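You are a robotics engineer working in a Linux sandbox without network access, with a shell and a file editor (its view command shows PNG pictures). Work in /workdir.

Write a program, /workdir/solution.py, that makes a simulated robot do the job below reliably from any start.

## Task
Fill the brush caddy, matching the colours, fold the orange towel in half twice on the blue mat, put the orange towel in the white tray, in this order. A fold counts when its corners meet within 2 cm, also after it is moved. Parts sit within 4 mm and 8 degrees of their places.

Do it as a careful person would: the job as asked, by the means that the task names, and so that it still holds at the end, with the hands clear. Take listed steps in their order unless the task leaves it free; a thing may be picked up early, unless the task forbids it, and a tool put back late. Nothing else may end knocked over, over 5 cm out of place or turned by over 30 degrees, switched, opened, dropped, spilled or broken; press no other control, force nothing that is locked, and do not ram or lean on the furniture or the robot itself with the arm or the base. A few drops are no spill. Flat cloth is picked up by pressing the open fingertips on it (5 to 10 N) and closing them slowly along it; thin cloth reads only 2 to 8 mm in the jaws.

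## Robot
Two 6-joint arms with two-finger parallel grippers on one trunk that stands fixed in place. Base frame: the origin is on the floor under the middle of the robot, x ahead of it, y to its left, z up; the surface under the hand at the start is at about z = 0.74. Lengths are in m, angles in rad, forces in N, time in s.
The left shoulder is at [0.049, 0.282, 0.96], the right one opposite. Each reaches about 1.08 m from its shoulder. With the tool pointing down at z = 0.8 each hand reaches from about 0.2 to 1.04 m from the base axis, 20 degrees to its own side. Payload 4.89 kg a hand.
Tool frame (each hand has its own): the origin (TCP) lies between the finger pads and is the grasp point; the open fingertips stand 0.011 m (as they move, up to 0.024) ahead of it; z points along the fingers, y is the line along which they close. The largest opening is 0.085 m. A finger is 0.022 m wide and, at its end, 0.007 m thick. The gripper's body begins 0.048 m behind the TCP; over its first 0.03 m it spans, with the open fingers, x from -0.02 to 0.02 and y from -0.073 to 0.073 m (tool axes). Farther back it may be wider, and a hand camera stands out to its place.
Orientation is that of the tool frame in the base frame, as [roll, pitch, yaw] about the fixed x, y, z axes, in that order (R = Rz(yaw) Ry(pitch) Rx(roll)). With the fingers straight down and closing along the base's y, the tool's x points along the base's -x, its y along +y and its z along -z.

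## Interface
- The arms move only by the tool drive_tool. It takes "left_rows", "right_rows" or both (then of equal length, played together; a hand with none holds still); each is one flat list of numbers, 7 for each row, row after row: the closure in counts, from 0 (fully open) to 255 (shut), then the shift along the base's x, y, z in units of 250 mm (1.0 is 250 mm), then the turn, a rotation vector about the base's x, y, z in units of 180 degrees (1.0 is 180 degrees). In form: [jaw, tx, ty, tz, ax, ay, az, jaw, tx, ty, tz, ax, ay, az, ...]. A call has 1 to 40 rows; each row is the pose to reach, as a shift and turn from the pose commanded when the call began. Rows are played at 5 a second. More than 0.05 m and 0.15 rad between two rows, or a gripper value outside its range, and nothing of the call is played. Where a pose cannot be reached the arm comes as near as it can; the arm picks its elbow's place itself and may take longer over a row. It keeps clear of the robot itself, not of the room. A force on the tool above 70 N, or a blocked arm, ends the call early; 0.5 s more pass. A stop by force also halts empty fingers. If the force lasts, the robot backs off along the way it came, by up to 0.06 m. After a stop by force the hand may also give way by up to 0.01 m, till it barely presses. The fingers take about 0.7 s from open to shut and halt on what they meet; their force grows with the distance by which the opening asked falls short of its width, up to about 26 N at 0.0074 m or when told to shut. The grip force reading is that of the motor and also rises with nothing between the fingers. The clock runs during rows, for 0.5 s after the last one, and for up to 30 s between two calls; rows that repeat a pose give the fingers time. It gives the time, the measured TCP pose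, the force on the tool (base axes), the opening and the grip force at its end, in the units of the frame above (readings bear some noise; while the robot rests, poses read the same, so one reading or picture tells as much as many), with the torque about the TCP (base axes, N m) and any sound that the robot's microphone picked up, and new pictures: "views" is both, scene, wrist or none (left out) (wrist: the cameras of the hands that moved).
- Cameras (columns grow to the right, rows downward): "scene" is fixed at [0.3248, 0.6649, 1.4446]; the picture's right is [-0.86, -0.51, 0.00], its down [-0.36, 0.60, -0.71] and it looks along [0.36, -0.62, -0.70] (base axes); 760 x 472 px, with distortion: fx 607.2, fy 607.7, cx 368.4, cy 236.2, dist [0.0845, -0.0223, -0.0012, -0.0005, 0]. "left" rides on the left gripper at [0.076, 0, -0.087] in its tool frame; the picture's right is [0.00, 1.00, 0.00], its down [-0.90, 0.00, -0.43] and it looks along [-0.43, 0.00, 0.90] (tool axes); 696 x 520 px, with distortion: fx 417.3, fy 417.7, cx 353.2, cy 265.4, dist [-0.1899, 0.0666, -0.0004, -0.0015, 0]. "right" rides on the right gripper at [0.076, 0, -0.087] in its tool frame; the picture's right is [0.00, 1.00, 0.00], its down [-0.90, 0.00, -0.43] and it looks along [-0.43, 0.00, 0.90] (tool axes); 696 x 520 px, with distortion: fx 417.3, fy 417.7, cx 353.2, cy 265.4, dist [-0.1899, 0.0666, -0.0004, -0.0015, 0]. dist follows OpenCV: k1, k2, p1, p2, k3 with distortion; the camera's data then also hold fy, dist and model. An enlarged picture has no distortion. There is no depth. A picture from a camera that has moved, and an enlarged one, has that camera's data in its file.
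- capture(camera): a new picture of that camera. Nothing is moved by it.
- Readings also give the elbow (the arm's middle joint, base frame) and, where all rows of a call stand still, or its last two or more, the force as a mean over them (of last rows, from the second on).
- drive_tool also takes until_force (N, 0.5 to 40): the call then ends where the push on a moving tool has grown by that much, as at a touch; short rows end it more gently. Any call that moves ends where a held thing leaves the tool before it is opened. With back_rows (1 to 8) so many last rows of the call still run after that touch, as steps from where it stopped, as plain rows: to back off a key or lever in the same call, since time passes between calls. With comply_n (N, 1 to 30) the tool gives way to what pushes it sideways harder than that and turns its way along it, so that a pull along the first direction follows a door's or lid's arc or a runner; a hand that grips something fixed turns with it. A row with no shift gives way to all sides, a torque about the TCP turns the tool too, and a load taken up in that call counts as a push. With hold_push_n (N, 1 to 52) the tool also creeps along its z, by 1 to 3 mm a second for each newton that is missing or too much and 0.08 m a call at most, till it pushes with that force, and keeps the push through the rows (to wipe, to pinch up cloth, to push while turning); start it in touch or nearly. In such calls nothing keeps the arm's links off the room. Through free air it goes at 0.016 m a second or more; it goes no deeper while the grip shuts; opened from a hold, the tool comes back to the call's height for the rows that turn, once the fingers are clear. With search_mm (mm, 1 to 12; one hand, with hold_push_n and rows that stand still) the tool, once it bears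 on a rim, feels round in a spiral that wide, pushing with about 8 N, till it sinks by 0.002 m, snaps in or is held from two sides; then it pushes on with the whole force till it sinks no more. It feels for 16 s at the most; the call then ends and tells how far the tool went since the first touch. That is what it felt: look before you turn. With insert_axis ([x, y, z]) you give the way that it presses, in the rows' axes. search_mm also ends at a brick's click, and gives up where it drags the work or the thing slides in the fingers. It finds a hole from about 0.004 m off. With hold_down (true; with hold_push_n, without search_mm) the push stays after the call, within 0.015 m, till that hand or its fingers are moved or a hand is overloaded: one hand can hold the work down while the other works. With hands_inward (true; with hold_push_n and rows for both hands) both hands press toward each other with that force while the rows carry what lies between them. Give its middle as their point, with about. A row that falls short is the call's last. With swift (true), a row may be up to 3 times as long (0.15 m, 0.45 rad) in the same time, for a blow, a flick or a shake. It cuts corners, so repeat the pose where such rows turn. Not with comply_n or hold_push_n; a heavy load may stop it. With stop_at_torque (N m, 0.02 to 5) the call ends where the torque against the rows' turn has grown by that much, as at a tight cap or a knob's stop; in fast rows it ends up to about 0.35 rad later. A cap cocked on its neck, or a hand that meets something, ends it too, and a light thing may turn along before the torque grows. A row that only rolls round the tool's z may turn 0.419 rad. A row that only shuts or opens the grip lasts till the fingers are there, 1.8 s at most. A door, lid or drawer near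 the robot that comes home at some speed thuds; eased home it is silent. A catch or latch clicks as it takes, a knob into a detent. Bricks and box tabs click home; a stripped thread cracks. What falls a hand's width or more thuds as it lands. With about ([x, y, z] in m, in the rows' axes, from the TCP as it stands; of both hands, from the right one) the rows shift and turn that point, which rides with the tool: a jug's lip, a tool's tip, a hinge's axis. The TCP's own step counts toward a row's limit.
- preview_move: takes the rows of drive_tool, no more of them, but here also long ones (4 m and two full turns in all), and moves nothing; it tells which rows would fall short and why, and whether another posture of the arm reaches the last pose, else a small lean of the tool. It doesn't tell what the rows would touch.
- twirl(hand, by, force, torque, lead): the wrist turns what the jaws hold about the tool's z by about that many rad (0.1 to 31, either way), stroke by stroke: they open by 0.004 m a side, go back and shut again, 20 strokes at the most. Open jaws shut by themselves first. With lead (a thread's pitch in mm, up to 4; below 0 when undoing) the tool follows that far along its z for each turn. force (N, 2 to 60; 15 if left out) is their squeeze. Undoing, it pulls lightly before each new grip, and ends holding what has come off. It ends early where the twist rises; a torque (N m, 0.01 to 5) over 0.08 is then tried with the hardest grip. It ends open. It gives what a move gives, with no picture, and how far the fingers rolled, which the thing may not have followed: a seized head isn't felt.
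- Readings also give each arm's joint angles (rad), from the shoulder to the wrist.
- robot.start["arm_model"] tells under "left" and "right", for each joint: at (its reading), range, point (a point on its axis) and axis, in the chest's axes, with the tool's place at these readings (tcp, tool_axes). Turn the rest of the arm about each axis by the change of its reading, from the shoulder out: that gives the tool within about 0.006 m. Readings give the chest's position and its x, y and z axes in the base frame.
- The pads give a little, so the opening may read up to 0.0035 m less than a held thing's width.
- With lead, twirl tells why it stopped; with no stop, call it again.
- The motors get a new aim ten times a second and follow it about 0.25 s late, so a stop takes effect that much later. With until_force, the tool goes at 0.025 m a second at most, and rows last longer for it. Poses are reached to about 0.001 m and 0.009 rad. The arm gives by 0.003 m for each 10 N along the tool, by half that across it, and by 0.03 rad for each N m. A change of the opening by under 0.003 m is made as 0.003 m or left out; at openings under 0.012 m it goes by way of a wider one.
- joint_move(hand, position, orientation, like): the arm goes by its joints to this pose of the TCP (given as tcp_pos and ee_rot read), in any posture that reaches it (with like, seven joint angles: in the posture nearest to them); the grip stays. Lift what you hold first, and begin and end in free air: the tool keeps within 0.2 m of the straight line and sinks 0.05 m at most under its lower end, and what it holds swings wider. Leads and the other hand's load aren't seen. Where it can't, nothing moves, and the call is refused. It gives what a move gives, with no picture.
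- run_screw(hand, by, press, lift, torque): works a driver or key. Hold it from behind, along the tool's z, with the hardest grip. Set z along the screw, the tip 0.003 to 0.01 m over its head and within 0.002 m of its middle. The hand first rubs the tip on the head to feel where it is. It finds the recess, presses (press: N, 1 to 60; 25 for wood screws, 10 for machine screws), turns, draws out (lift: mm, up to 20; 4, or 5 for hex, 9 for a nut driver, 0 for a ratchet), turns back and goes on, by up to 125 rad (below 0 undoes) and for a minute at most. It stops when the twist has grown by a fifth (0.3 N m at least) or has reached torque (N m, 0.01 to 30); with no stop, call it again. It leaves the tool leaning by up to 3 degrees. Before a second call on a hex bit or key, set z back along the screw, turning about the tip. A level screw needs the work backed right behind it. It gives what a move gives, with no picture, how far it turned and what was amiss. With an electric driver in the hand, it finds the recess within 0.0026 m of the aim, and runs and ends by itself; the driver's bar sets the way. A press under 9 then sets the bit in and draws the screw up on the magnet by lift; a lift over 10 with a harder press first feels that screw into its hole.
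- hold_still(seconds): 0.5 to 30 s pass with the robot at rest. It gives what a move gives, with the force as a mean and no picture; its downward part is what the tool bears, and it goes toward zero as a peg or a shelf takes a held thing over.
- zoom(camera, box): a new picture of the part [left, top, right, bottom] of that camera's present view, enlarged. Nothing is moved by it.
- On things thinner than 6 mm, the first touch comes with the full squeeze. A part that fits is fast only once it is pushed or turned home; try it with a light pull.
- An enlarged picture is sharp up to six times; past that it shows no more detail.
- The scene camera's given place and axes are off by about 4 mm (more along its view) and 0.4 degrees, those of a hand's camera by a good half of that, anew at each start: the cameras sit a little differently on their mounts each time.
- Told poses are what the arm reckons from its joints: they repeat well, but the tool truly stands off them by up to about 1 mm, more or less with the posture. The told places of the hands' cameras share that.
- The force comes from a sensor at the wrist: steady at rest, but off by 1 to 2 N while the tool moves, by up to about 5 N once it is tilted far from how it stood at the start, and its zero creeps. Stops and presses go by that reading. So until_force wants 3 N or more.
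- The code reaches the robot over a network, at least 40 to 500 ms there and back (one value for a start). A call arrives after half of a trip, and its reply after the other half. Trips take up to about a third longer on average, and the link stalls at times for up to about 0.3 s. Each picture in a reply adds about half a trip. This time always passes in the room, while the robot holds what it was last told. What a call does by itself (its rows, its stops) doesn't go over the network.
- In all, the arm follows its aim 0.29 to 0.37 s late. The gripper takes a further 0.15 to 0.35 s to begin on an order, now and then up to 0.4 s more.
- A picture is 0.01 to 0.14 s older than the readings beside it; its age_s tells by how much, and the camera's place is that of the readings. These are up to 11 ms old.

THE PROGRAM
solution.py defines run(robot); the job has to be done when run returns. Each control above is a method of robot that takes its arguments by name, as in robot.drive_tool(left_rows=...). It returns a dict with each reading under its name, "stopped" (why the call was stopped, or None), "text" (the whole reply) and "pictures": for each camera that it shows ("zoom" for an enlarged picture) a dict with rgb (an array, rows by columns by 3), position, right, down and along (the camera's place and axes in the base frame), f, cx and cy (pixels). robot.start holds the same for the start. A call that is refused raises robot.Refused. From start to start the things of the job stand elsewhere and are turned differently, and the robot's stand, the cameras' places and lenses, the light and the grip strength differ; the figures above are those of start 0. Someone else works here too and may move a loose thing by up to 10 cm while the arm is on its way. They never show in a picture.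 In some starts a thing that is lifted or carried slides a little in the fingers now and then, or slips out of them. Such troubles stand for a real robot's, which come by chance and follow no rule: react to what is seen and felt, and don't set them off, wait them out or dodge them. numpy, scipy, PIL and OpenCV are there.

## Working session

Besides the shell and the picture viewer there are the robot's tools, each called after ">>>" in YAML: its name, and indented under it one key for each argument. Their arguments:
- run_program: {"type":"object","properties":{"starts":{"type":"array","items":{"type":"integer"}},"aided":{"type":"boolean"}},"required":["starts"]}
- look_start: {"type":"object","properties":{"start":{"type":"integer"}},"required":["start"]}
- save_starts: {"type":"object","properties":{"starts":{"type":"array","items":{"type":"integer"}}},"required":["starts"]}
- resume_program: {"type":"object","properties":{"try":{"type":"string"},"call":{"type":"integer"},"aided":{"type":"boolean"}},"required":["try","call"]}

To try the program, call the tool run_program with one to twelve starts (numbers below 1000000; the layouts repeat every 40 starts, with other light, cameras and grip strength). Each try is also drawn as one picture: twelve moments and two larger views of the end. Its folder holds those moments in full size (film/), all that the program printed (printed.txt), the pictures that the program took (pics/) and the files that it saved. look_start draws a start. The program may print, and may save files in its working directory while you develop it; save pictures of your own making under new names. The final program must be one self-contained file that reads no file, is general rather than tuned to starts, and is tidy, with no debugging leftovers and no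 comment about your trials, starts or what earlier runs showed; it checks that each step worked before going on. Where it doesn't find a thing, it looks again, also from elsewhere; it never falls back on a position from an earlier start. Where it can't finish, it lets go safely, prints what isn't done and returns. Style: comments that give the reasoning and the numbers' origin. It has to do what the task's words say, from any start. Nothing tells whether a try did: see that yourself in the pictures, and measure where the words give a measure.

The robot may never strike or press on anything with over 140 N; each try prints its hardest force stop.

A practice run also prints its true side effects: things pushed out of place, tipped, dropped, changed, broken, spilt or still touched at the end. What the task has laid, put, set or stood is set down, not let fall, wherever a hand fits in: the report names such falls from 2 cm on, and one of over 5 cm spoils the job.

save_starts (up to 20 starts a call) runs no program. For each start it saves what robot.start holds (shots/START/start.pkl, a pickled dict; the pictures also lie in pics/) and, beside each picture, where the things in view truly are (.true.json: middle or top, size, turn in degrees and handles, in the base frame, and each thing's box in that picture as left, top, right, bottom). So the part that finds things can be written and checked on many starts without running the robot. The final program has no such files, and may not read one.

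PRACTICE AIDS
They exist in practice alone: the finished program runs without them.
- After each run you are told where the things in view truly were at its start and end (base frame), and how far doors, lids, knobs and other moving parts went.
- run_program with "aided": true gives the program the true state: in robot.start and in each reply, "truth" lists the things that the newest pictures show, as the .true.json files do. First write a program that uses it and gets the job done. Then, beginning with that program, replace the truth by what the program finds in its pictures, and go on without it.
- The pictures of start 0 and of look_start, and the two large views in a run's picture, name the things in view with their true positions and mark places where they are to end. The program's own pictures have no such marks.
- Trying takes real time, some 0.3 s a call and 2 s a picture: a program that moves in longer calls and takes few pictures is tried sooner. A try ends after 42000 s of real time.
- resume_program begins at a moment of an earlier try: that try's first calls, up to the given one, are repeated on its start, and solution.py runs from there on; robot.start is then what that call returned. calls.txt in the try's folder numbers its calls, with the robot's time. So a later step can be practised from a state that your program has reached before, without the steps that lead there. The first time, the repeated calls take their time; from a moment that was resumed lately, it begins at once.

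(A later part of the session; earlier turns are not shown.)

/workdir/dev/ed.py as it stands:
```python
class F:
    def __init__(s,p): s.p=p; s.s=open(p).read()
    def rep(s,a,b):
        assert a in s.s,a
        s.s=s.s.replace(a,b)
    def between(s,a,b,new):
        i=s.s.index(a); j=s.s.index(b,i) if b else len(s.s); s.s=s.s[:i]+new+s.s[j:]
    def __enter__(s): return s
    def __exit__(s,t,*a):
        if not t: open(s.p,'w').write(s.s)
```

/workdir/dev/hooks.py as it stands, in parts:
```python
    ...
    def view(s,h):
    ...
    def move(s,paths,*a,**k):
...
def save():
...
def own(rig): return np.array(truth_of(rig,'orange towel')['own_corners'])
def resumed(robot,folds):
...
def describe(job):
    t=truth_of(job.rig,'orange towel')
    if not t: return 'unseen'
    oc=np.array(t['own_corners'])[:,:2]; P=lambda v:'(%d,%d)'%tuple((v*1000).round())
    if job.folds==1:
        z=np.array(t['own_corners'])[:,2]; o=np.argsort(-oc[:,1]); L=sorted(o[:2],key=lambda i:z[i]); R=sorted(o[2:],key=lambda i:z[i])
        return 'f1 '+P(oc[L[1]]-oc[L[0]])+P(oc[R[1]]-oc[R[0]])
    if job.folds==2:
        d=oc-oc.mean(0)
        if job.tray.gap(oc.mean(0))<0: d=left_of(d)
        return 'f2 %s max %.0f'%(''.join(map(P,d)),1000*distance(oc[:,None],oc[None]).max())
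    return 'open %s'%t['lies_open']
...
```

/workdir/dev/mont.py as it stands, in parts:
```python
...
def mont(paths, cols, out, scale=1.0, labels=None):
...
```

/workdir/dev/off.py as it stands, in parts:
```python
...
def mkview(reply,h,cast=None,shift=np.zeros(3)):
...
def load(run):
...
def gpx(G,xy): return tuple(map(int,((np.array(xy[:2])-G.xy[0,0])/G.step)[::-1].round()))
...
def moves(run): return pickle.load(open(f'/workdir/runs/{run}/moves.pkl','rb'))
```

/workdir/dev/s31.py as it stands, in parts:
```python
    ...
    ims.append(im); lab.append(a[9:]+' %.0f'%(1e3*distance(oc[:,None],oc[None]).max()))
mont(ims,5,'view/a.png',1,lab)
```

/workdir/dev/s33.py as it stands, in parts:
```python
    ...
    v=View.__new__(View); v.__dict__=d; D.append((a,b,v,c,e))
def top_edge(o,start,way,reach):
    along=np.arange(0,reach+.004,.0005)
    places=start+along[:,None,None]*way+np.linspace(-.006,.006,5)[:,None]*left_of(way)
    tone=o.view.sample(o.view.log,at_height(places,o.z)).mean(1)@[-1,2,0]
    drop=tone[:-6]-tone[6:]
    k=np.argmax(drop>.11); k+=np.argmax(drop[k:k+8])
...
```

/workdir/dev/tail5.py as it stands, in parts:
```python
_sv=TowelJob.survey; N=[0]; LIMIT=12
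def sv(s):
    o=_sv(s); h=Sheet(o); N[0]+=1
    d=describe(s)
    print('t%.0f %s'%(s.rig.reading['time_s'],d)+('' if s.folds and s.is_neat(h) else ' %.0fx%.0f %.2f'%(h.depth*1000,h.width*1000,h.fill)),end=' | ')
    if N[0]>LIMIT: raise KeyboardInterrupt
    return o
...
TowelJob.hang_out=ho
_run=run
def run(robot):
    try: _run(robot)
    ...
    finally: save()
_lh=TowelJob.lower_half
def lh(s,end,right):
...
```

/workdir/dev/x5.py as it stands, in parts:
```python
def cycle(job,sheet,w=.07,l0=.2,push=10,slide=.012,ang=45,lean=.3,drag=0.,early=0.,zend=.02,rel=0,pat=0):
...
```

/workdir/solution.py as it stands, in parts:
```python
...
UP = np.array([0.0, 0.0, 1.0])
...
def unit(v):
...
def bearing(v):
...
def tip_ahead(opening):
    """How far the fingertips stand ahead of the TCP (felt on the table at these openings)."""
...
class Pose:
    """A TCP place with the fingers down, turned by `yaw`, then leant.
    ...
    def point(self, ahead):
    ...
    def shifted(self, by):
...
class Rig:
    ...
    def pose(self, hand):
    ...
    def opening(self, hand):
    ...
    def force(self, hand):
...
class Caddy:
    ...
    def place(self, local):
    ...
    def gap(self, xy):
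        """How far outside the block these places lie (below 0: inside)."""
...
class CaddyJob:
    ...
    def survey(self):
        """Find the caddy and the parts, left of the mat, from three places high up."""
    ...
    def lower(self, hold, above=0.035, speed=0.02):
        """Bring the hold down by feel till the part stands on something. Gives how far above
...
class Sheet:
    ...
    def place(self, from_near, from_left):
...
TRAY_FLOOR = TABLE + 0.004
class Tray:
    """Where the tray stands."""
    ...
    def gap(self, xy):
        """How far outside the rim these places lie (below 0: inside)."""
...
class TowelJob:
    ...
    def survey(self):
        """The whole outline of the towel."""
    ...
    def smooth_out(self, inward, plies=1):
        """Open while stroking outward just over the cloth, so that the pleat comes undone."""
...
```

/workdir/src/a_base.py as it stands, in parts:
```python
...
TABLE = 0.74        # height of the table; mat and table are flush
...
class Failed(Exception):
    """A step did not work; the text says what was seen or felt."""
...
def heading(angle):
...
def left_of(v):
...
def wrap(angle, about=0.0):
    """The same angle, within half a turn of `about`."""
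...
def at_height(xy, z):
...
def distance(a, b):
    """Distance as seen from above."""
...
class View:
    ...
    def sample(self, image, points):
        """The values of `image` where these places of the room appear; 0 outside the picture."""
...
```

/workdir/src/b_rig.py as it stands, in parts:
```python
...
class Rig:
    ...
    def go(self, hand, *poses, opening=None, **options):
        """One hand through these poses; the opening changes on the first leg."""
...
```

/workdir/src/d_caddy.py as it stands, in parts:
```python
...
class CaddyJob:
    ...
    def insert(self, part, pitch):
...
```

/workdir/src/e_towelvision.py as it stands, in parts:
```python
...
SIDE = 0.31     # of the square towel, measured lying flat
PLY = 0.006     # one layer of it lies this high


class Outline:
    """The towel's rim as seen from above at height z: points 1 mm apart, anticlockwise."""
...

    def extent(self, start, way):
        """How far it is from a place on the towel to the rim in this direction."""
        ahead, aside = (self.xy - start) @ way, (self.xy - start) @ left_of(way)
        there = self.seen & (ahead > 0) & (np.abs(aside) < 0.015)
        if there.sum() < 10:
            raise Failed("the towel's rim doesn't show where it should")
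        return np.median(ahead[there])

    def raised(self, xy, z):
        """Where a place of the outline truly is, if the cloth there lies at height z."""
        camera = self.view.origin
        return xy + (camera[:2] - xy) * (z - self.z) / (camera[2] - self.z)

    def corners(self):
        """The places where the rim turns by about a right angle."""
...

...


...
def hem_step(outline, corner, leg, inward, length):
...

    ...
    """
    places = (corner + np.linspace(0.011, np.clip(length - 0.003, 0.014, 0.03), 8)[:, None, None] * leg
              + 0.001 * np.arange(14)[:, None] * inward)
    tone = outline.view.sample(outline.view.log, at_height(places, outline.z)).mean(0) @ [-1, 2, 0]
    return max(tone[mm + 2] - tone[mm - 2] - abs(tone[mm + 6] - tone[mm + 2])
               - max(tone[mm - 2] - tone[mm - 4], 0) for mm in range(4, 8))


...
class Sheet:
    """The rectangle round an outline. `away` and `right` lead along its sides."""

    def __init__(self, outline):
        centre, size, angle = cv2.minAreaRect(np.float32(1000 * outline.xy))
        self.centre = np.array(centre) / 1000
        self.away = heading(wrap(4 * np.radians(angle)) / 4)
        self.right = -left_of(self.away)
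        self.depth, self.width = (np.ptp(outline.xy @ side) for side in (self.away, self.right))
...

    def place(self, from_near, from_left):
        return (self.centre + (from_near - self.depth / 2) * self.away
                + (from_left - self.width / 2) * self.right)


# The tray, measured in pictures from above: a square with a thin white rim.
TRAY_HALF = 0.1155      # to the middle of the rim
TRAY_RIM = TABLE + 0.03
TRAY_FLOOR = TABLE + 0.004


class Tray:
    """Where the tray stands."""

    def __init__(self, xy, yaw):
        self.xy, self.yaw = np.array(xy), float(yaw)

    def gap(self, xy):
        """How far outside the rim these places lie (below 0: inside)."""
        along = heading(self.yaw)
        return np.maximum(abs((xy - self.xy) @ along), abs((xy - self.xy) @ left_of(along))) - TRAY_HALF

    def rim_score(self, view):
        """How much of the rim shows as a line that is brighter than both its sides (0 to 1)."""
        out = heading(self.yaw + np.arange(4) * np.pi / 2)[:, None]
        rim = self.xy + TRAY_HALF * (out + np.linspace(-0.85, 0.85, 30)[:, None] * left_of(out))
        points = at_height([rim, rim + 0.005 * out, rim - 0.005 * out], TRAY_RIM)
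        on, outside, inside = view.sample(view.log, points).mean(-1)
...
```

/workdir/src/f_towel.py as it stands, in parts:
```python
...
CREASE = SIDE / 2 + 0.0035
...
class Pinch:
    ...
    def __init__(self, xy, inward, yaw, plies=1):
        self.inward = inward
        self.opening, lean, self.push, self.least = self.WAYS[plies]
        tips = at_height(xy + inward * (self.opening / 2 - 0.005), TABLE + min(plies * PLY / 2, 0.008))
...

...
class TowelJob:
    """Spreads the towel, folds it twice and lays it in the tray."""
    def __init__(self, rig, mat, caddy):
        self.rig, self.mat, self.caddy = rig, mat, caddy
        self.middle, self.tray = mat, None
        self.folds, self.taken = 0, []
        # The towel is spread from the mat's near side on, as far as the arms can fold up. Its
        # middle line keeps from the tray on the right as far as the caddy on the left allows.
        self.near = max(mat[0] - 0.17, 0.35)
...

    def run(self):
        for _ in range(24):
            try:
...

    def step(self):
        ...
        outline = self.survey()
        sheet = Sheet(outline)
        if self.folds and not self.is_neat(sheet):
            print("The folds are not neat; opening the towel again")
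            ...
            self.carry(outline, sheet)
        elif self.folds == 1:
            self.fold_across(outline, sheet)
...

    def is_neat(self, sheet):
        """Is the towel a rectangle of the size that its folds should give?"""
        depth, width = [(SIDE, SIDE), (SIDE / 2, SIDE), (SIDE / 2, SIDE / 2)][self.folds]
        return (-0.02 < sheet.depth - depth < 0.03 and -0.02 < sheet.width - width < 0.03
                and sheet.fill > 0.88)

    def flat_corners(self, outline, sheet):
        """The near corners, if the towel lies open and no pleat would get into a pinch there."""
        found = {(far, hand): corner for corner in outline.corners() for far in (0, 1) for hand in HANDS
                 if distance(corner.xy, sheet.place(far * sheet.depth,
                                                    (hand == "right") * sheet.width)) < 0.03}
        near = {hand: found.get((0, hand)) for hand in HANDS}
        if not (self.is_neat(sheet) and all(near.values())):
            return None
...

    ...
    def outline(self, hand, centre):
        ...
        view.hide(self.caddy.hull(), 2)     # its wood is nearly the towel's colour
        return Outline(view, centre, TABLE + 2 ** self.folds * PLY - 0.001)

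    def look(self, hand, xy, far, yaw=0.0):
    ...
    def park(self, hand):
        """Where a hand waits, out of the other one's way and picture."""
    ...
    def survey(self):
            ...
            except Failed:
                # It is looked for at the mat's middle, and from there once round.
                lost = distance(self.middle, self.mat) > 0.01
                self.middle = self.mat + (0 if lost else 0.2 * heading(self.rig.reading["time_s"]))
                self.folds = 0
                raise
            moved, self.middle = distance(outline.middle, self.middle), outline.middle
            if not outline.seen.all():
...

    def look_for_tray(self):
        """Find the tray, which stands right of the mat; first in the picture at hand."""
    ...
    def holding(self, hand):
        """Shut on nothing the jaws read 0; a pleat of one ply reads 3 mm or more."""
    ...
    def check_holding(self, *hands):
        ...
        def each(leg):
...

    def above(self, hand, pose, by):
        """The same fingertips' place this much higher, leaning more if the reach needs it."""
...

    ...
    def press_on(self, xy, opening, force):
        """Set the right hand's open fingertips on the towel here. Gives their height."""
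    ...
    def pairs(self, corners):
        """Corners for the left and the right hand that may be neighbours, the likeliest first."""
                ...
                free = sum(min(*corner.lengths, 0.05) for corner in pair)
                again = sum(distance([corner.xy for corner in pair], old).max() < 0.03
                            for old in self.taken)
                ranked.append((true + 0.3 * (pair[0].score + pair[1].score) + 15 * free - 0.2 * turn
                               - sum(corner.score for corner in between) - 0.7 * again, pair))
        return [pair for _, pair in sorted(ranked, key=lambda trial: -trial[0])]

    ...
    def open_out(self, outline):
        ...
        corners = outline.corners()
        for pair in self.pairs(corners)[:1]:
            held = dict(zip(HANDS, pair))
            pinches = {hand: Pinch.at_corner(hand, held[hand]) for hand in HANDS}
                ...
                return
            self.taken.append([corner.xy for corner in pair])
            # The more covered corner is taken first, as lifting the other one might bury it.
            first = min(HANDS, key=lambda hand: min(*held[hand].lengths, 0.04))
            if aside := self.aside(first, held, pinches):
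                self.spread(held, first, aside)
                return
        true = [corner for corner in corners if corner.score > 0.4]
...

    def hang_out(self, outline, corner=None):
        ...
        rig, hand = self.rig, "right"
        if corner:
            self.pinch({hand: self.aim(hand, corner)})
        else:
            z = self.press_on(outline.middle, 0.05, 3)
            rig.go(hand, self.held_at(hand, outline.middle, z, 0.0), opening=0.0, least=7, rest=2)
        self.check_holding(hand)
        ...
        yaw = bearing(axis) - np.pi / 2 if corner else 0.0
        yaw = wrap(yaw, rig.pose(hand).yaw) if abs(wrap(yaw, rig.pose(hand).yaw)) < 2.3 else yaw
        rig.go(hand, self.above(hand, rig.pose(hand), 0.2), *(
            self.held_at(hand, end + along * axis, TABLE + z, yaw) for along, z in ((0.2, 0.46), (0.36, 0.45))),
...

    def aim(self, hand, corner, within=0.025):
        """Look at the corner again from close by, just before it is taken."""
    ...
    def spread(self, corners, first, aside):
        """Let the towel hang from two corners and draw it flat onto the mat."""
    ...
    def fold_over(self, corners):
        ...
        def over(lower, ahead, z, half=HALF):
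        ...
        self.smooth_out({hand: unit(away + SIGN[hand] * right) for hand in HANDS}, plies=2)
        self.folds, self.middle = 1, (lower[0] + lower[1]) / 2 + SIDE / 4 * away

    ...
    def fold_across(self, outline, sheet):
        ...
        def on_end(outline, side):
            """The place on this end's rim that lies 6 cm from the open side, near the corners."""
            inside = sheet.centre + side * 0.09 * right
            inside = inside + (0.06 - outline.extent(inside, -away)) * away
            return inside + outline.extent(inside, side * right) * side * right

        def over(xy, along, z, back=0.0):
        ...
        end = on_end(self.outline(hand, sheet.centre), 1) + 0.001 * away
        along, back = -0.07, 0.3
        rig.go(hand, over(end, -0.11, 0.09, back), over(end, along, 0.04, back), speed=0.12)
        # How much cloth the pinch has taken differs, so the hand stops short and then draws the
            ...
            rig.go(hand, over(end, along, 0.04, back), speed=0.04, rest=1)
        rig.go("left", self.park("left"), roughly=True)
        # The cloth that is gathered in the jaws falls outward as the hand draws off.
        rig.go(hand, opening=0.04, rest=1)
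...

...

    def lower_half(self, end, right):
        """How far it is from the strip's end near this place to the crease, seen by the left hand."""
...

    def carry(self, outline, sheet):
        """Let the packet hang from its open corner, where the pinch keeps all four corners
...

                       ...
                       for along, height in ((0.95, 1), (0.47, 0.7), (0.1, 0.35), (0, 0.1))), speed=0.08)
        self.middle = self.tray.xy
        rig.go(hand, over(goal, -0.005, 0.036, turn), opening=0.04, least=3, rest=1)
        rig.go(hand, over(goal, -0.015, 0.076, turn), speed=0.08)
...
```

```bash
cd /workdir && free -g | head -2; df -h /workdir | tail -1; cat > dev/s32.py <<'EOF'
exec(open('/workdir/dev/off.py').read())
out=[]
for pat in sys.argv[1:]:
  for run in sorted(glob.glob('runs/'+pat+'*')):
    L=pickle.load(open(run+'/log.pkl','rb'))
    ks=[i for i,v in enumerate(L) if 'fold_across' in v[0]]
    if not ks: continue
    k=ks[-1]
    before=[v for v in L[:k] if v[0].endswith('survey')][-1]
    S=[v for v in L[k+1:] if v[0].endswith('survey')]
    for kind,v in (('strip',before),('mat',S[0]),('tray',S[-1])): out.append((run[5:],kind,v))
pickle.dump(out,open('/tmp/folded.pkl','wb')); print(len(out))
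EOF
python dev/s32.py 045 046 058; python - <<'EOF'
s=open('/workdir/dev/s33.py').read()
i=s.index('D=[]'); j=s.index('def top_edge')
s=s[:i]+'''def each(kind):
    for run,b,(tag,h,r,cast,sh) in pickle.load(open('/tmp/folded.pkl','rb')):
        if b!=kind: continue
        tr=r['truth']; T={t['name']:t for t in (tr['things'] if isinstance(tr,dict) else tr)}['orange towel']
        yield run,b,mkview(r,h,cast,sh),np.array(T['own_corners']),np.array(T['centre'])
'''+s[j:].replace('in D:','in each(kind):')
open('/workdir/dev/s33.py','w').write(s)
EOF
python dev/s33.py strip mat tray
```

```text
               total        used        free      shared  buff/cache   available
Mem:               3           0           3           0           0           3
/dev/vda        252G  7.2G   75G   9% /
90
strip [  0.1  -4.1 307.8 307.8  48.4   4.7  -2.5  -1.4 620.5 620.5  41.6   5.8] 
 [1.7 1.5 3.8 3.8 3.6 1.2 3.8 1.8 5.4 5.4 4.  1.8] 
 [ -3.7  -7.7 296.7 296.7  30.6   2.2  -6.9  -6.3 607.2 607.2  33.6   2.3] 
 [  5.2  -0.  313.5 313.5  55.3   9.5   6.2   4.2 630.8 630.8  49.2   8.3]
mat [ -1.2  -5.7 304.2 303.2  35.1   5.1   0.4  -6.8 297.4 302.5  49.    5.4] 
 [1.3 1.5 3.3 4.3 1.8 1.9 1.3 1.1 2.1 5.2 4.7 0.9] 
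 [ -5.8  -9.5 293.6 296.6  25.7   2.6  -6.6 -18.4 210.1 222.1  30.3   3.6] 
 [  0.8  -1.3 309.8 310.7  50.2   9.6   3.5  38.3 308.6 337.6  54.4  30.1]Traceback (most recent call last):
  File "/workdir/dev/s33.py", line 28, in <module>
    r=o.extent(st,way); cr=o.extent(st,-way); t,dr,no=top_edge(o,st,way,r)
  File "/workdir/src/e_towelvision.py", line 39, in extent
    raise Failed("the towel's rim doesn't show where it should")
Failed: the towel's rim doesn't show where it should
```

```bash
cd /workdir && cat > dev/s34.py <<'EOF'
s=open('/workdir/dev/s33.py').read(); exec(s[:s.index('def top_edge')])
HEM=.0063
def hem_ahead(o,start,way):
    along=np.arange(0,.075,.0005)
    places=start+along[:,None,None]*way+np.linspace(-.004,.004,5)[:,None]*left_of(way)
    tone=o.view.sample(o.view.log,at_height(places,o.z)).mean(1)@[-1,2,0]
    drop=tone[:-6]-tone[6:]
    k=np.argmax(drop>.18); k+=np.argmax(drop[k:k+8])
    return along[k+3]+HEM
np.set_printoptions(precision=1)
for kind in sys.argv[1:]:
  R=[];S=[]
  for run,b,v,oc,c in each(kind):
    if run[-2:] in ('99',) and b=='tray': continue
    folds=1 if b=='strip' else 2; base=TABLE+(.004 if b=='tray' else 0)
    o=Outline(v,c[:2],base+2**folds*PLY-.001); s=Sheet(o)
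    cs={'strip':[(-1,-1),(-1,1)],'mat':[(-1,1)],'tray':[(-1,-1)]}[b]
    for sa,sr in cs:
        corner=s.centre+sa*s.depth/2*s.away+sr*s.width/2*s.right
        near=np.argsort(distance(oc,corner))[:2**folds]; near=near[np.argsort(-oc[near,2])]
        ways=np.array([sa*s.away,sr*s.right])
        if b=='tray': ways=ways[::-1]
        top=corner-.015*ways.sum(0)
        for _ in range(2):
          for way,oth in (ways,ways[::-1]):
            st=top-.04*way-.018*oth; top=top+(hem_ahead(o,st,way)-.04)*way
        row=[];gaps=[]
        for k,(way,oth) in enumerate((ways,ways[::-1])):
            st=top-.04*way-.018*oth
            r=(o.raised(st+o.extent(st,way)*way,base+(2**folds-1.5)*PLY)-top)@way
            cr=(top-o.raised(st-o.extent(st,-way)*way,base+2**folds*PLY*.6))@way
            q=(oc[near,:2]-top)@way
            L=(q[1 if k==0 or folds==1 else -1]+2*cr) if k<folds else q[-1]+cr
            row+=[1e3*q[0],1e3*(r-q.max()),1e3*L]
            bb=[[.308,.310],[.305,.303]][folds-1][k]-(2 if k<folds else 1)*cr
            gaps.append((0,r,bb,np.ptp(q)))
        R.append(row); g=np.array(gaps); 
        S.append((run[-6:],1e3*distance(oc[near][:,None],oc[near][None]).max(),1e3*np.hypot(*np.ptp(g[:,:3],axis=1)),1e3*np.hypot(*np.ptp(g[:,:2],axis=1))))
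  R=np.array(R); m=np.median(R,0); print(kind,m,'\n',1.48*np.median(abs(R-m),0),'\n',R.min(0),'\n',R.max(0))
  print(' '.join('%.0f:%.0f/%.0f'%x[1:] for x in sorted(S,key=lambda x:x[1])))
EOF
python dev/s34.py strip mat tray
```

```text
strip [ -2.1   1.7 311.1  -3.9   1.1 294.4] 
 [ 1.5  1.5  2.7  1.2  3.7 40.5] 
 [ -5.6  -2.  221.9  -8.9  -4.6 111.6] 
 [  0.6   5.2 316.2   0.2   9.6 321.9]
1:91/3 1:117/3 1:141/2 1:153/3 1:138/3 2:10/3 2:50/3 2:113/3 2:10/3 2:116/3 3:21/3 3:9/1 3:141/3 3:150/3 3:118/3 3:10/2 4:14/2 4:11/2 4:7/3 4:9/3 4:11/4 4:154/2 4:8/2 4:142/1 4:145/3 5:96/3 5:10/2 7:7/3 8:200/3 9:7/4 10:12/7 11:9/5 11:7/6 11:94/5 11:9/5 11:175/7 12:123/6 12:136/8 12:8/7 12:9/7 12:144/7 12:143/2 13:11/11 13:7/4 13:130/7 13:11/8 13:10/9 14:166/7 14:13/12 14:135/9 14:9/9 15:13/10 15:10/9 15:12/10 16:132/10 16:12/10 16:149/11 18:7/5 20:134/10 20:144/15
mat [ -0.6   1.2 307.6  -0.    1.8 304.9] 
 [1.4 1.3 4.6 1.  1.3 2. ] 
 [ -5.3  -3.5 205.6 -96.9  -4.3 299.7] 
 [  2.9   3.2 315.8  11.8   4.5 314.5]
9:11/11 11:15/14 12:14/14 12:18/13 12:16/14 13:19/13 13:16/15 13:17/17 13:17/16 13:16/15 14:18/18 14:18/15 14:18/16 14:20/15 14:16/16 14:20/13 15:18/18 15:18/17 16:19/15 16:20/20 16:19/14 16:20/19 17:16/16 17:19/19 18:17/14 19:18/18 21:21/20 33:34/5 36:37/8 96:100/1
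tray [  0.6  -0.4 310.4  -0.7  -0.  298.8] 
 [1.  0.9 2.4 1.2 1.4 3.9] 
 [ -5.7  -4.2 264.   -3.8  -3.6 242.2] 
 [  3.2   1.9 322.1  11.9   2.1 306.8]
13:14/14 13:13/13 14:17/13 14:16/10 14:33/12 15:17/13 15:16/15 15:33/15 15:17/15 15:23/15 15:16/15 16:17/15 16:30/11 16:14/13 16:22/14 16:15/15 16:20/13 17:18/13 17:19/9 17:13/12 18:17/13 18:17/14 19:19/14 19:19/15 22:16/11 22:15/12 23:67/19 26:24/11 68:68/10
```

```bash
cd /workdir && cat > /tmp/e.py <<'EOF'
import sys; sys.path.insert(0,'dev')
from ed import F
with F('src/e_towelvision.py') as f:
    f.rep('''PLY = 0.006     # one layer of it lies this high
''','''PLY = 0.006     # one layer of it lies this high
HEM = 0.0063    # width of the darker, redder band round its edge
''')
    f.rep('''    def extent(self, start, way):
        """How far it is from a place on the towel to the rim in this direction."""
        ahead, aside = (self.xy - start) @ way, (self.xy - start) @ left_of(way)
        there = self.seen & (ahead > 0) & (np.abs(aside) < 0.015)
        if there.sum() < 10:
            raise Failed("the towel's rim doesn't show where it should")
        return np.median(ahead[there])

    def raised(self, xy, z):
        """Where a place of the outline truly is, if the cloth there lies at height z."""
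        camera = self.view.origin
        return xy + (camera[:2] - xy) * (z - self.z) / (camera[2] - self.z)
''','''    def rim(self, start, way, z=None):
        """Where this way leads from a place on the towel to its rim, which lies at height z."""
        ahead, aside = (self.xy - start) @ way, (self.xy - start) @ left_of(way)
        there = self.seen & (ahead > 0) & (np.abs(aside) < 0.015)
        if there.sum() < 10:
            raise Failed("the towel's rim doesn't show where it should")
        xy, camera = start + np.median(ahead[there]) * way, self.view.origin
        return xy + (camera[:2] - xy) * ((z or self.z) - self.z) / (camera[2] - self.z)

    def tone(self, xy):
        """A mix of the colours that drops by 0.3 to 0.5 from cloth to hem."""
        return self.view.sample(self.view.log, at_height(xy, self.z)) @ [-1, 2, 0]

    def top_edge(self, start, way):
        """How far it is this way to the edge of the top ply, which is told by its hem."""
        along = np.arange(0, 0.09, 0.0005)
        across = np.linspace(-0.004, 0.004, 5)[:, None] * left_of(way)
        tone = self.tone(start + along[:, None, None] * way + across).mean(1)
        drop = tone[:-6] - tone[6:]
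        first = np.argmax(drop > 0.18)      # grain and shadows give 0.1 at most
        return along[first + np.argmax(drop[first:first + 8]) + 3] + HEM

    def top_corner(self, near, ways):
        """The top ply's corner near this place; `ways` lead out over its two edges."""
        corner = near - 0.015 * ways.sum(0)
        for way, beside in 2 * [ways, ways[::-1]]:
            corner = corner + (self.top_edge(corner - 0.04 * way - 0.018 * beside, way) - 0.04) * way
        return corner
''')
    f.between('''    places = (corner + np.linspace(0.011''','''    return max(tone[mm + 2]''','''    along = np.linspace(0.011, np.clip(length - 0.003, 0.014, 0.03), 8)[:, None, None]
    tone = outline.tone(corner + along * leg + 0.001 * np.arange(14)[:, None] * inward).mean(0)
''')
with F('src/f_towel.py') as f:
    f.rep('''            inside = sheet.centre + side * 0.09 * right
            inside = inside + (0.06 - outline.extent(inside, -away)) * away
            return inside + outline.extent(inside, side * right) * side * right
''','''            inside = outline.rim(sheet.centre + side * 0.09 * right, -away) + 0.06 * away
            return outline.rim(inside, side * right)
''')
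    f.between('''        along, back = -0.07, 0.3
''','''        rig.go("left", self.park("left"), roughly=True)
        # The cloth that is gathered''','''        along, back, lower_end = -0.09, 0.3, None
        rig.go(hand, over(end, -0.115, 0.09, back), over(end, along, 0.045, back), speed=0.12)
        # How much cloth the pinch has taken differs, so the hand stops short and then draws the
        # crease to its place, watched by the left camera. It rolls half as far as the hand goes.
        inside = end - 0.035 * away - 0.1 * right
        for _ in range(5):
            self.check_holding(hand)
            seen = self.look("left", inside - 0.02 * right, 0.28)
            if lower_end is None:       # later the upper end covers it
                lower_end = seen.rim(inside, right, TABLE + 0.01)
            short = 2 * ((lower_end - seen.rim(inside, -right, TABLE + 0.016)) @ right - CREASE)
            if short < 0.002 or along > -0.025:
                break
            along += min(short + 0.001, 0.025)
            rig.go(hand, over(end, along, 0.04, back), speed=0.04, rest=1)
''')
    f.between('''    def lower_half(self''','''    def carry(self''','')
EOF
python /tmp/e.py; grep -n "extent\|raised" src/*.py; python - <<'EOF'
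s=open('/workdir/dev/tail5.py').read(); s=s[:s.index('_lh=TowelJob.lower_half')]
open('/workdir/dev/tail5.py','w').write(s)
EOF
tail -32 runs/058_start96/calls.txt | cut -c1-110
```

```text
src/b_rig.py:43:        # The x that a raised wrist must not pass, and the y that no wrist may pass to the right.
126 281.8 s drive_tool
127 284.3 s drive_tool
128 286.1 s drive_tool
129 287.4 s drive_tool
130 289.9 s drive_tool
131 290.8 s drive_tool
132 293.5 s drive_tool
133 295.5 s drive_tool
134 298.0 s drive_tool
135 299.4 s drive_tool
136 300.5 s drive_tool
137 303.8 s drive_tool
138 305.2 s drive_tool
139 306.9 s drive_tool
140 308.2 s drive_tool
141 312.3 s drive_tool
142 313.4 s drive_tool
143 315.2 s drive_tool
144 316.7 s drive_tool
145 319.7 s drive_tool
146 321.6 s drive_tool
147 322.9 s drive_tool
148 326.0 s drive_tool
149 326.9 s drive_tool
150 330.0 s drive_tool
151 333.9 s drive_tool
152 338.6 s drive_tool
153 340.1 s drive_tool
154 341.4 s drive_tool
155 342.4 s drive_tool
156 343.3 s drive_tool
157 347.8 s drive_tool
```

```bash
cd /workdir && cat > dev/x8.py <<'EOF'
def run(robot):
    job=resumed(robot,2); rig=job.rig; hand='right'
    job.tray=Tray(job.mat+[-.04,-.35],0)
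    try:
      for h,lean,slide,op in [(.0205,.1,.02,.05),(.0185,.12,.022,.05),(.0185,.2,.022,.05),(.0185,.15,.015,.035)]:
        outline=job.survey(); sheet=Sheet(outline); print(describe(job),own(rig)[:,2]-TABLE)
        ways=np.array([-sheet.away,sheet.right]); top=outline.top_corner(sheet.place(0,sheet.width),ways); inward=-unit(ways.sum(0))
        yaw=bearing(inward)-np.pi/2
        def at(opening,s,dz=0):
            return Pose(at_height(top+inward*(op/2-.005+s),TABLE+h+np.sin(lean)*opening/2+dz),yaw,lean*inward,tip_ahead(opening))
        rig.go(hand,at(op,0,.08),at(op,0,.02),opening=op,rest=1); rig.go(hand,at(op,0),speed=.02,rest=2); f0=rig.force(hand)
        rig.move({hand:[(at(op*(1-p),slide*p,p*.002),op*(1-p)) for p in np.linspace(.125,1,8)]},rest=3); f1=rig.force(hand); w=rig.opening(hand)
        p=rig.pose(hand)
        rig.go(hand,p.shifted(.035*UP),speed=.05,rest=1,views='wrist'); rig.view(hand)
        print((h,lean,slide,op),'f',f0[2].round(1),f1[2].round(1),'w %.1f %.1f'%(w*1e3,rig.opening(hand)*1e3),own(rig)[:,2]-TABLE)
        rig.go(hand,p.shifted(.004*UP),speed=.05); job.smooth_out({hand:inward},plies=4)
    finally: save()
EOF
cat src/*.py dev/hooks.py dev/x8.py > solution.py
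```

```text
(no output)
```

>>> resume_program:
  try: "058_start96"
  call: 144
  aided: true

```text
start 96: the program ran to its end; ended at 389 s after 40 calls; force stops 0; side effects: none; picture: runs/059_start96/film.png
truly, at the start (base frame, m): brush caddy middle [0.829, 0.141, 0.758], turned -81.0 degrees; red dauber brush middle [0.624, 0.354, 0.784], turned 154.0 degrees; green dauber brush middle [0.711, 0.254, 0.784], turned 159.0 degrees; yellow dauber brush middle [0.697, 0.153, 0.784], turned 42.0 degrees; black dauber brush middle [0.68, 0.338, 0.784], turned -162.0 degrees; teal bottle middle [0.614, 0.223, 0.79], turned -31.0 degrees; purple bottle middle [0.568, 0.163, 0.79], turned -85.0 degrees; orange towel middle [0.845, -0.115, 0.759], its own corners [[0.796, -0.014, 0.743], [0.762, -0.122, 0.743], [0.825, -0.258, 0.743], [0.844, -0.037, 0.775]], 32% lying open; blue mat top [0.745, -0.08, 0.74], turned 90.0 degrees; tray top [0.705, -0.43, 0.744], turned -90.0 degrees; white tray middle [0.705, -0.43, 0.755], turned -90.0 degrees
truly, at the end (base frame, m): brush caddy middle [0.828, 0.141, 0.758], turned -81.0 degrees; red dauber brush middle [0.792, 0.192, 0.792], turned 143.0 degrees; green dauber brush middle [0.8, 0.136, 0.792], turned 117.0 degrees; yellow dauber brush middle [0.809, 0.081, 0.792], turned 4.0 degrees; black dauber brush middle [0.855, 0.145, 0.792], turned -150.0 degrees; teal bottle middle [0.847, 0.201, 0.798], turned -82.0 degrees; purple bottle middle [0.864, 0.09, 0.798], turned -92.0 degrees; orange towel middle [0.666, -0.172, 0.752], its own corners [[0.603, -0.233, 0.767], [0.596, -0.253, 0.752], [0.594, -0.247, 0.749], [0.593, -0.25, 0.743]], 26% lying open; blue mat top [0.745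, -0.08, 0.74], turned 90.0 degrees; tray top [0.705, -0.43, 0.744], turned -90.0 degrees; white tray middle [0.705, -0.43, 0.755], turned -90.0 degrees
f2 (3,10)(0,-6)(-2,-1)(-3,-3) max 16 [0.025 0.012 0.009 0.003]
(0.0205, 0.1, 0.02, 0.05) f 0.2 0.5 w 2.4 2.4 [0.064 0.012 0.009 0.003]
f2 (8,14)(-1,-8)(-3,-2)(-4,-5) max 24 [0.025 0.012 0.009 0.003]
(0.0185, 0.12, 0.022, 0.05) f 0.0 0.2 w 3.6 3.6 [0.071 0.012 0.009 0.003]
f2 (7,13)(-1,-8)(-3,-2)(-4,-5) max 22 [0.027 0.012 0.009 0.003]
(0.0185, 0.2, 0.022, 0.05) f 0.3 0.7 w 2.8 2.8 [0.07  0.012 0.009 0.003]
f2 (6,14)(-1,-8)(-3,-2)(-4,-5) max 23 [0.026 0.012 0.009 0.003]
(0.0185, 0.15, 0.015, 0.035) f 0.3 0.3 w 4.0 4.0 [0.063 0.012 0.009 0.003]
```

```bash
cd /workdir && cat > dev/s35.py <<'EOF'
import pickle,glob,sys,collections,numpy as np
W=collections.defaultdict(list)
for pat in sys.argv[1:]:
  for run in sorted(glob.glob('runs/'+pat+'*')):
    M=pickle.load(open(run+'/moves.pkl','rb'))
    for (tag,goal,r),nxt in zip(M,M[1:]):
        if tag.endswith('pinch') and not nxt[0].endswith('pinch'):
            for h in goal: W[tag.split('/')[-2]].append(round(r[h+'_grip_width']*1e3,1))
for k,v in W.items(): print(k,len(v),np.percentile(v,[0,5,25,50,75,95,100]).round(1))
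EOF
python dev/s35.py 045 046 058
```

```text
spread 72 [0.  2.9 3.6 4.3 5.1 6.2 7.2]
fold_over 60 [3.5 3.9 4.  4.8 5.9 7.2 8. ]
fold_across 30 [ 6.4  6.6  7.2  8.2  8.5 10.2 10.8]
carry 34 [ 8.4  8.6  9.6 10.4 11.6 12.9 13.2]
hang_out 2 [3.3 3.4 3.8 4.4 5.  5.4 5.5]
```

```bash
cd /workdir && cat > /tmp/e.py <<'EOF'
import sys; sys.path.insert(0,'dev')
from ed import F
with F('src/e_towelvision.py') as f:
    f.rep('''    def rim(self, start, way, z=None):
        """Where this way leads from a place on the towel to its rim, which lies at height z."""
''','''    def rim(self, start, way, above=0.0):
        """Where this way leads from a place on the towel to its rim, if that lies `above` z."""
''')
    f.rep("((z or self.z) - self.z) / (camera[2] - self.z)","above / (camera[2] - self.z)")
    f.between('''    def top_corner(self''','''    def corners(self''','')
    f.rep('''    """The rectangle round an outline. `away` and `right` lead along its sides."""

    def __init__(self, outline):
        centre, size, angle = cv2.minAreaRect(np.float32(1000 * outline.xy))
        self.centre = np.array(centre) / 1000
        self.away = heading(wrap(4 * np.radians(angle)) / 4)
''','''    """The rectangle round an outline. `away` (about along `yaw`) and `right` lead along it."""

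    def __init__(self, outline, yaw=0.0):
        centre, _, angle = cv2.minAreaRect(np.float32(1000 * outline.xy))
        self.outline, self.centre = outline, np.array(centre) / 1000
        self.away = heading(yaw + wrap(4 * (np.radians(angle) - yaw)) / 4)
''')
    f.rep('''                + (from_left - self.width / 2) * self.right)
''','''                + (from_left - self.width / 2) * self.right)

    def has_size(self, folds):
        """Is it a rectangle of the size that so many folds give?"""
        depth, width = [(SIDE, SIDE), (SIDE / 2, SIDE), (SIDE / 2, SIDE / 2)][folds]
        return (-0.02 < self.depth - depth < 0.03 and -0.02 < self.width - width < 0.03
                and self.fill > 0.88)

    def corner_gap(self):
        """How far apart the four corners are, if it is a packet that is open at the near right."""
        outline, ways = self.outline, [(-self.away, self.right), (self.right, -self.away)]
        top = self.place(0.015, self.width - 0.015)

        def inside(way, beside):
            return top - 0.04 * way - 0.018 * beside

        for way, beside in 2 * ways:
            top = top + (outline.top_edge(inside(way, beside), way) - 0.04) * way
        near, right = ((outline.rim(inside(way, beside), way, -PLY) - top) @ way
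                       for way, beside in ways)
        # The lowest corner may be hidden, but it is on the same ply as the top one: what that has
        # more of the ply's length, less the 5 mm that the crease takes, it has less.
        crease = (top - outline.rim(inside(*ways[1]), -self.right, -1.5 * PLY)) @ self.right
        return np.hypot(near, np.ptp([0, right, SIDE - 0.005 - 2 * crease]))
''')
with F('src/f_towel.py') as f:
    f.rep("seen.rim(inside, right, TABLE + 0.01)","seen.rim(inside, right)")
    f.rep("seen.rim(inside, -right, TABLE + 0.016)","seen.rim(inside, -right, PLY)")
EOF
python /tmp/e.py; cat > dev/s34.py <<'EOF'
s=open('/workdir/dev/s33.py').read(); exec(s[:s.index('def top_edge')])
for kind in sys.argv[1:]:
  S=[]
  for run,b,v,oc,c in each(kind):
    o=Outline(v,c[:2],TABLE+(.004 if b=='tray' else 0)+4*PLY-.001); s=Sheet(o,-np.pi/2*(b=='tray'))
    try: g=s.corner_gap()
    except Failed: g=.999
    t=distance(oc[:,None],oc[None]).max()
    S.append((1e3*t,1e3*g,' '+run if abs(g-t)>.007 else ''))
  print(kind,' '.join('%.0f:%.0f%s'%x for x in sorted(S)))
EOF
python dev/s34.py mat tray
```

```text
mat 9:10 11:13 12:13 12:13 12:13 13:13 13:15 13:16 13:16 13:14 14:15 14:17 14:15 14:15 14:16 14:12 15:17 15:16 16:15 16:19 16:15 16:19 17:15 17:18 18:16 19:18 21:19 33:31 36:34 96:23 046_start56
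tray 13:13 13:12 14:14 14:14 14:33 045_start1 15:13 15:14 15:14 15:34 045_start8 15:14 15:15 16:14 16:27 046_start53 16:12 16:19 16:14 16:16 17:12 17:10 046_start56 17:11 18:15 18:14 19:19 19:15 22:14 046_start58 22:12 045_start22 23:68 058_start111 26:22 68:55 058_start91 326:230 058_start99
```

```bash
cd /workdir && cat > /tmp/p.py <<'EOF'
s=open('/workdir/dev/s33.py').read(); exec(s[:s.index('def top_edge')])
ims=[];lab=[]
for run,b,v,oc,c in each('tray'):
    if run in ('045_start1','045_start8','058_start111','046_start58'):
        o=Outline(v,c[:2],TABLE+.027); im,G=top(v,c[:2],.13,.0008,o.z)
        for p,ok in zip(o.xy[::3],o.seen[::3]): cv2.circle(im,gpx(G,p),1,(0,255,0) if ok else (0,0,255),-1)
        ims.append(im); lab.append(run)
mont(ims,4,'view/a.png',1,lab)
EOF
python /tmp/p.py
```

```text
(no output)
```

View /workdir/view/a.png

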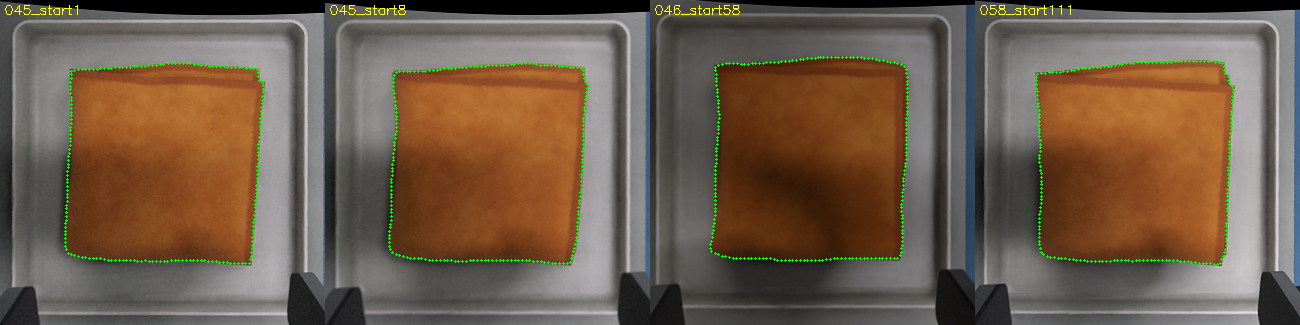

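```bash
cd /workdir && cat > /tmp/e.py <<'EOF'
import sys; sys.path.insert(0,'dev')
from ed import F
with F('src/e_towelvision.py') as f:
    f.rep("outline.rim(inside(*ways[1]), -self.right, -1.5 * PLY)","outline.rim(top + 0.035 * self.away, -self.right, -1.5 * PLY)")
EOF
python /tmp/e.py; python dev/s34.py mat tray
```

```text
mat 9:10 11:13 12:13 12:13 12:15 13:12 13:15 13:16 13:16 13:14 14:15 14:17 14:15 14:15 14:16 14:12 15:17 15:16 16:15 16:19 16:16 16:19 17:15 17:18 18:17 19:18 21:19 33:30 36:33 96:284 046_start56
tray 13:13 13:12 14:16 14:13 14:12 15:13 15:15 15:14 15:14 15:14 15:15 16:15 16:10 16:12 16:17 16:14 16:14 17:12 17:10 046_start56 17:12 18:13 18:13 19:19 19:15 22:15 22:12 045_start22 23:19 26:20 68:52 058_start91 326:211 058_start99
```

```bash
cd /workdir && cat > /tmp/e.py <<'EOF'
import sys; sys.path.insert(0,'dev')
from ed import F
with F('src/f_towel.py') as f:
    f.rep('''        self.inward = inward
        self.opening''','''        self.xy, self.inward = xy, inward
        self.opening''')
    f.rep('''        self.folds, self.taken = 0, []
''','''        self.folds, self.carried = 0, False
        self.stacked = 0    # plies that may lie under the top corner since folds were given up
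        self.refolds = self.hangs = self.spreads = 0
''')
    f.rep("for _ in range(24):","for _ in range(50):")
    f.between('''        sheet = Sheet(outline)
        if self.folds and not''','''        elif self.folds == 1:''','''        sheet = Sheet(outline, -np.pi / 2 * self.carried)
        if self.folds and not self.is_neat(sheet):
            print("The folds are not neat; opening the towel again")
            self.give_up_folds()
        elif self.folds == 2:
            self.look_for_tray()
            if self.tray.gap(outline.xy).max() < 0.002:
                return True
            self.carry(outline, sheet)
''')
    f.between('''    def is_neat(self''','''    def flat_corners''','''    def is_neat(self, sheet):
        # The gap is measured to about 2 mm, so at first it has to be that much under 2 cm.
        most = 0.0185 if self.refolds < 2 else 0.02
        return sheet.has_size(self.folds) and (self.folds < 2 or sheet.corner_gap() < most)

    def give_up_folds(self):
        if self.folds:
            self.stacked, self.refolds = 2 ** self.folds - 1, self.refolds + 1
        self.folds, self.carried = 0, False

''')
    f.rep("if not (self.is_neat(sheet) and all","if not (sheet.has_size(0) and all")
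    f.rep('''        return Outline(view, centre, TABLE + 2 ** self.folds * PLY - 0.001)''','''        floor = TRAY_FLOOR if self.carried else TABLE
        return Outline(view, centre, floor + 2 ** self.folds * PLY - 0.001)''')
    f.rep('''                lost = distance(self.middle, self.mat) > 0.01
                self.middle = self.mat + (0 if lost else 0.2 * heading(self.rig.reading["time_s"]))
                self.folds = 0
                raise
''','''                self.middle = self.mat + next(self.elsewhere)
                raise
''')
    f.rep('''                # It is looked for at the mat's middle, and from there once round.
''','')
    f.rep('''        self.middle, self.tray = mat, None
''','''        self.middle, self.tray = mat, None
        # Where a lost towel is looked for: on the mat, then round it, beginning with the tray.
        self.elsewhere = itertools.cycle([np.zeros(2), *(0.25 * heading(np.arange(-1, 3) * np.pi / 2))])
''')
    f.rep('''    def above(self, hand, pose, by):''','''    def peel(self, hand, pinch, under):
        """Like a pinch, but the fingertips pass just over `under` plies and leave them lying.
        Gives whether there was anything on top of them."""
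        def tips(opening, along, z):
            return Pose(at_height(pinch.xy + along * pinch.inward, z), pinch.pose.yaw,
                        0.12 * pinch.inward, tip_ahead(opening))

        rig, along = self.rig, pinch.opening / 2 - 0.005
        start = tips(pinch.opening, along, TABLE + (under + 0.5) * PLY)
        rig.go(hand, self.above(hand, start, 0.08), start.shifted(0.025 * UP),
               opening=pinch.opening, rest=1)
        rig.go(hand, start, speed=0.02, until_force=4)
        z = rig.pose(hand).point(tip_ahead(pinch.opening))[2]
        # The inner finger stands nearly still while the outer one pushes the ply's edge to it.
        rig.go(hand, tips(0, 2 * along, z), opening=0.0, least=8, rest=3)
        rig.go(hand, tips(0, 2 * along, z + 0.02), speed=0.1, roughly=True)
        return self.holding(hand)

    def above(self, hand, pose, by):''')
    f.rep('''                again = sum(distance([corner.xy for corner in pair], old).max() < 0.03
                            for old in self.taken)
''','')
    f.rep('''for corner in between) - 0.7 * again, pair))''','''for corner in between), pair))''')
    f.rep('''        for pair in self.pairs(corners)[:1]:
            held''','''        # A spreading counts 2, or 1 if it broke off. When that has left the towel mostly doubled,
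        # the corners were no neighbours, and the same would come of taking them again.
        worth_it = not self.stacked and self.spreads < (6 if outline.area > 0.7 * SIDE ** 2 else 2)
        for pair in self.pairs(corners)[:worth_it]:
            held''')
    f.rep('''            self.taken.append([corner.xy for corner in pair])
''','')
    f.rep('''                self.spread(held, first, aside)
''','''                self.spreads += 1
                self.spread(held, first, aside)
                self.spreads += 1
''')
    f.between('''        if corner:
            self.pinch({hand: self.aim(hand, corner)})''','''        else:
            z = self.press_on(outline.middle, 0.05''','''        self.give_up_folds()
        self.hangs, self.spreads = self.hangs + 1, 0
        if corner:
            # Corners on top of each other would stay so; every other time that is allowed for.
            pinch, stacked = self.aim(hand, corner), max(self.stacked, 1 - self.hangs % 2)
            if not any(self.peel(hand, pinch, under) for under in range(stacked, 0, -1)):
                self.pinch({hand: pinch})
            self.stacked = 0
''')
    f.rep('''        yaw = wrap(yaw, rig.pose(hand).yaw) if abs(wrap(yaw, rig.pose(hand).yaw)) < 2.3 else yaw
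''','')
    f.rep('''        self.folds, self.middle = 1, (lower[0]''','''        self.spreads = 0
        self.folds, self.middle = 1, (lower[0]''')
    f.rep('''        self.middle = self.tray.xy
''','''        self.middle, self.carried = self.tray.xy, True
''')
with F('dev/hooks.py') as f:
    f.rep("if job.tray.gap(oc.mean(0))<0: d=left_of(d)","if job.carried: d=left_of(d)")
with F('dev/tail5.py') as f:
    f.rep("LIMIT=12","LIMIT=30")
    f.rep("h=Sheet(o); N","h=Sheet(o,-np.pi/2*s.carried); N")
    f.rep("('' if s.folds and s.is_neat(h) else","(' est %.0f'%(1e3*h.corner_gap()) if s.folds==2 and h.has_size(2) else '' if s.folds and h.has_size(s.folds) else")
    f.rep("_run=run\n","""_pl=TowelJob.peel
def pl(s,h,p,u):
    r=_pl(s,h,p,u); print('peel%d%s'%(u,'+' if r else '-'),end=' '); return r
TowelJob.peel=pl
_run=run
""")
EOF
python /tmp/e.py; cat > dev/x9.py <<'EOF'
# cycles: packet -> give up -> spread -> fold -> fold
LIMIT=26
_in=TowelJob.is_neat
def neat(s,sheet):
    if s.folds==2 and s.refolds<4: print(); return False
    return _in(s,sheet)
TowelJob.is_neat=neat
def run(robot):
    job=resumed(robot,2)
    try: job.run()
    except KeyboardInterrupt: print('limit')
    finally: save()
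EOF
cat src/*.py dev/hooks.py dev/tail5.py dev/x9.py > solution.py; python -c "import solution"
```

```text
(no output)
```

>>> resume_program:
  try: "058_start96"
  call: 144
  aided: true

```text
start 96: the program ran to its end; ended at 871 s after 326 calls; force stops 0; side effects: none; picture: runs/060_start96/film.png
truly, at the start (base frame, m): brush caddy middle [0.829, 0.141, 0.758], turned -81.0 degrees; red dauber brush middle [0.624, 0.354, 0.784], turned 154.0 degrees; green dauber brush middle [0.711, 0.254, 0.784], turned 159.0 degrees; yellow dauber brush middle [0.697, 0.153, 0.784], turned 42.0 degrees; black dauber brush middle [0.68, 0.338, 0.784], turned -162.0 degrees; teal bottle middle [0.614, 0.223, 0.79], turned -31.0 degrees; purple bottle middle [0.568, 0.163, 0.79], turned -85.0 degrees; orange towel middle [0.845, -0.115, 0.759], its own corners [[0.796, -0.014, 0.743], [0.762, -0.122, 0.743], [0.825, -0.258, 0.743], [0.844, -0.037, 0.775]], 32% lying open; blue mat top [0.745, -0.08, 0.74], turned 90.0 degrees; tray top [0.705, -0.43, 0.744], turned -90.0 degrees; white tray middle [0.705, -0.43, 0.755], turned -90.0 degrees
truly, at the end (base frame, m): brush caddy middle [0.828, 0.141, 0.758], turned -81.0 degrees; red dauber brush middle [0.792, 0.192, 0.792], turned 143.0 degrees; green dauber brush middle [0.8, 0.136, 0.792], turned 117.0 degrees; yellow dauber brush middle [0.809, 0.081, 0.792], turned 4.0 degrees; black dauber brush middle [0.855, 0.145, 0.792], turned -150.0 degrees; teal bottle middle [0.847, 0.201, 0.798], turned -82.0 degrees; purple bottle middle [0.864, 0.09, 0.798], turned -92.0 degrees; orange towel middle [0.625, -0.216, 0.749], its own corners [[0.515, -0.031, 0.745], [0.57, -0.293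, 0.743], [0.839, -0.287, 0.759], [0.587, -0.242, 0.742]], 49% lying open; blue mat top [0.745, -0.08, 0.74], turned 90.0 degrees; tray top [0.705, -0.43, 0.744], turned -90.0 degrees; white tray middle [0.705, -0.43, 0.755], turned -90.0 degrees
t323 f2 (3,10)(0,-6)(-2,-1)(-3,-3) max 16 est 19 | 
The folds are not neat; opening the towel again
t328 open 0.26 163x172 0.95 | hang 1 peel3+ t363 open 0.42 443x160 0.57 | spread 0 1? t413 open 0.49 416x206 0.55 | hang 0 a hand didn't get where it was sent; looking again
t433 open 0.49 418x206 0.55 | hang 0 a hand didn't get where it was sent; looking again
t453 open 0.49 418x206 0.55 | hang 0 a hand didn't get where it was sent; looking again
t472 open 0.49 418x206 0.55 | hang 0 a hand didn't get where it was sent; looking again
t492 open 0.49 417x206 0.55 | hang 0 a hand didn't get where it was sent; looking again
t512 open 0.49 418x206 0.55 | hang 0 a hand didn't get where it was sent; looking again
t532 open 0.49 418x206 0.55 | hang 0 a hand didn't get where it was sent; looking again
t552 open 0.49 417x206 0.55 | hang 0 a hand didn't get where it was sent; looking again
t572 open 0.49 418x206 0.55 | hang 0 a hand didn't get where it was sent; looking again
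t592 open 0.49 418x206 0.55 | hang 0 a hand didn't get where it was sent; looking again
t612 open 0.49 418x206 0.55 | hang 0 a hand didn't get where it was sent; looking again
t632 open 0.49 418x206 0.55 | hang 0 a hand didn't get where it was sent; looking again
t652 open 0.49 418x206 0.55 | hang 0 a hand didn't get where it was sent; looking again
t672 open 0.49 418x206 0.55 | hang 0 a hand didn't get where it was sent; looking again
t691 open 0.49 418x206 0.55 | hang 0 a hand didn't get where it was sent; looking again
t711 open 0.49 417x206 0.55 | hang 0 a hand didn't get where it was sent; looking again
t731 open 0.49 418x206 0.55 | hang 0 a hand didn't get where it was sent; looking again
t751 open 0.49 418x206 0.55 | hang 0 a hand didn't get where it was sent; looking again
t771 open 0.49 418x206 0.55 | hang 0 a hand didn't get where it was sent; looking again
t791 open 0.49 418x206 0.55 | hang 0 a hand didn't get where it was sent; looking again
t811 open 0.49 417x206 0.55 | hang 0 a hand didn't get where it was sent; looking again
t831 open 0.49 418x206 0.55 | hang 0 a hand didn't get where it was sent; looking again
t851 open 0.49 418x206 0.55 | hang 0 a hand didn't get where it was sent; looking again
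t870 open 0.49 417x206 0.55 | limit
```

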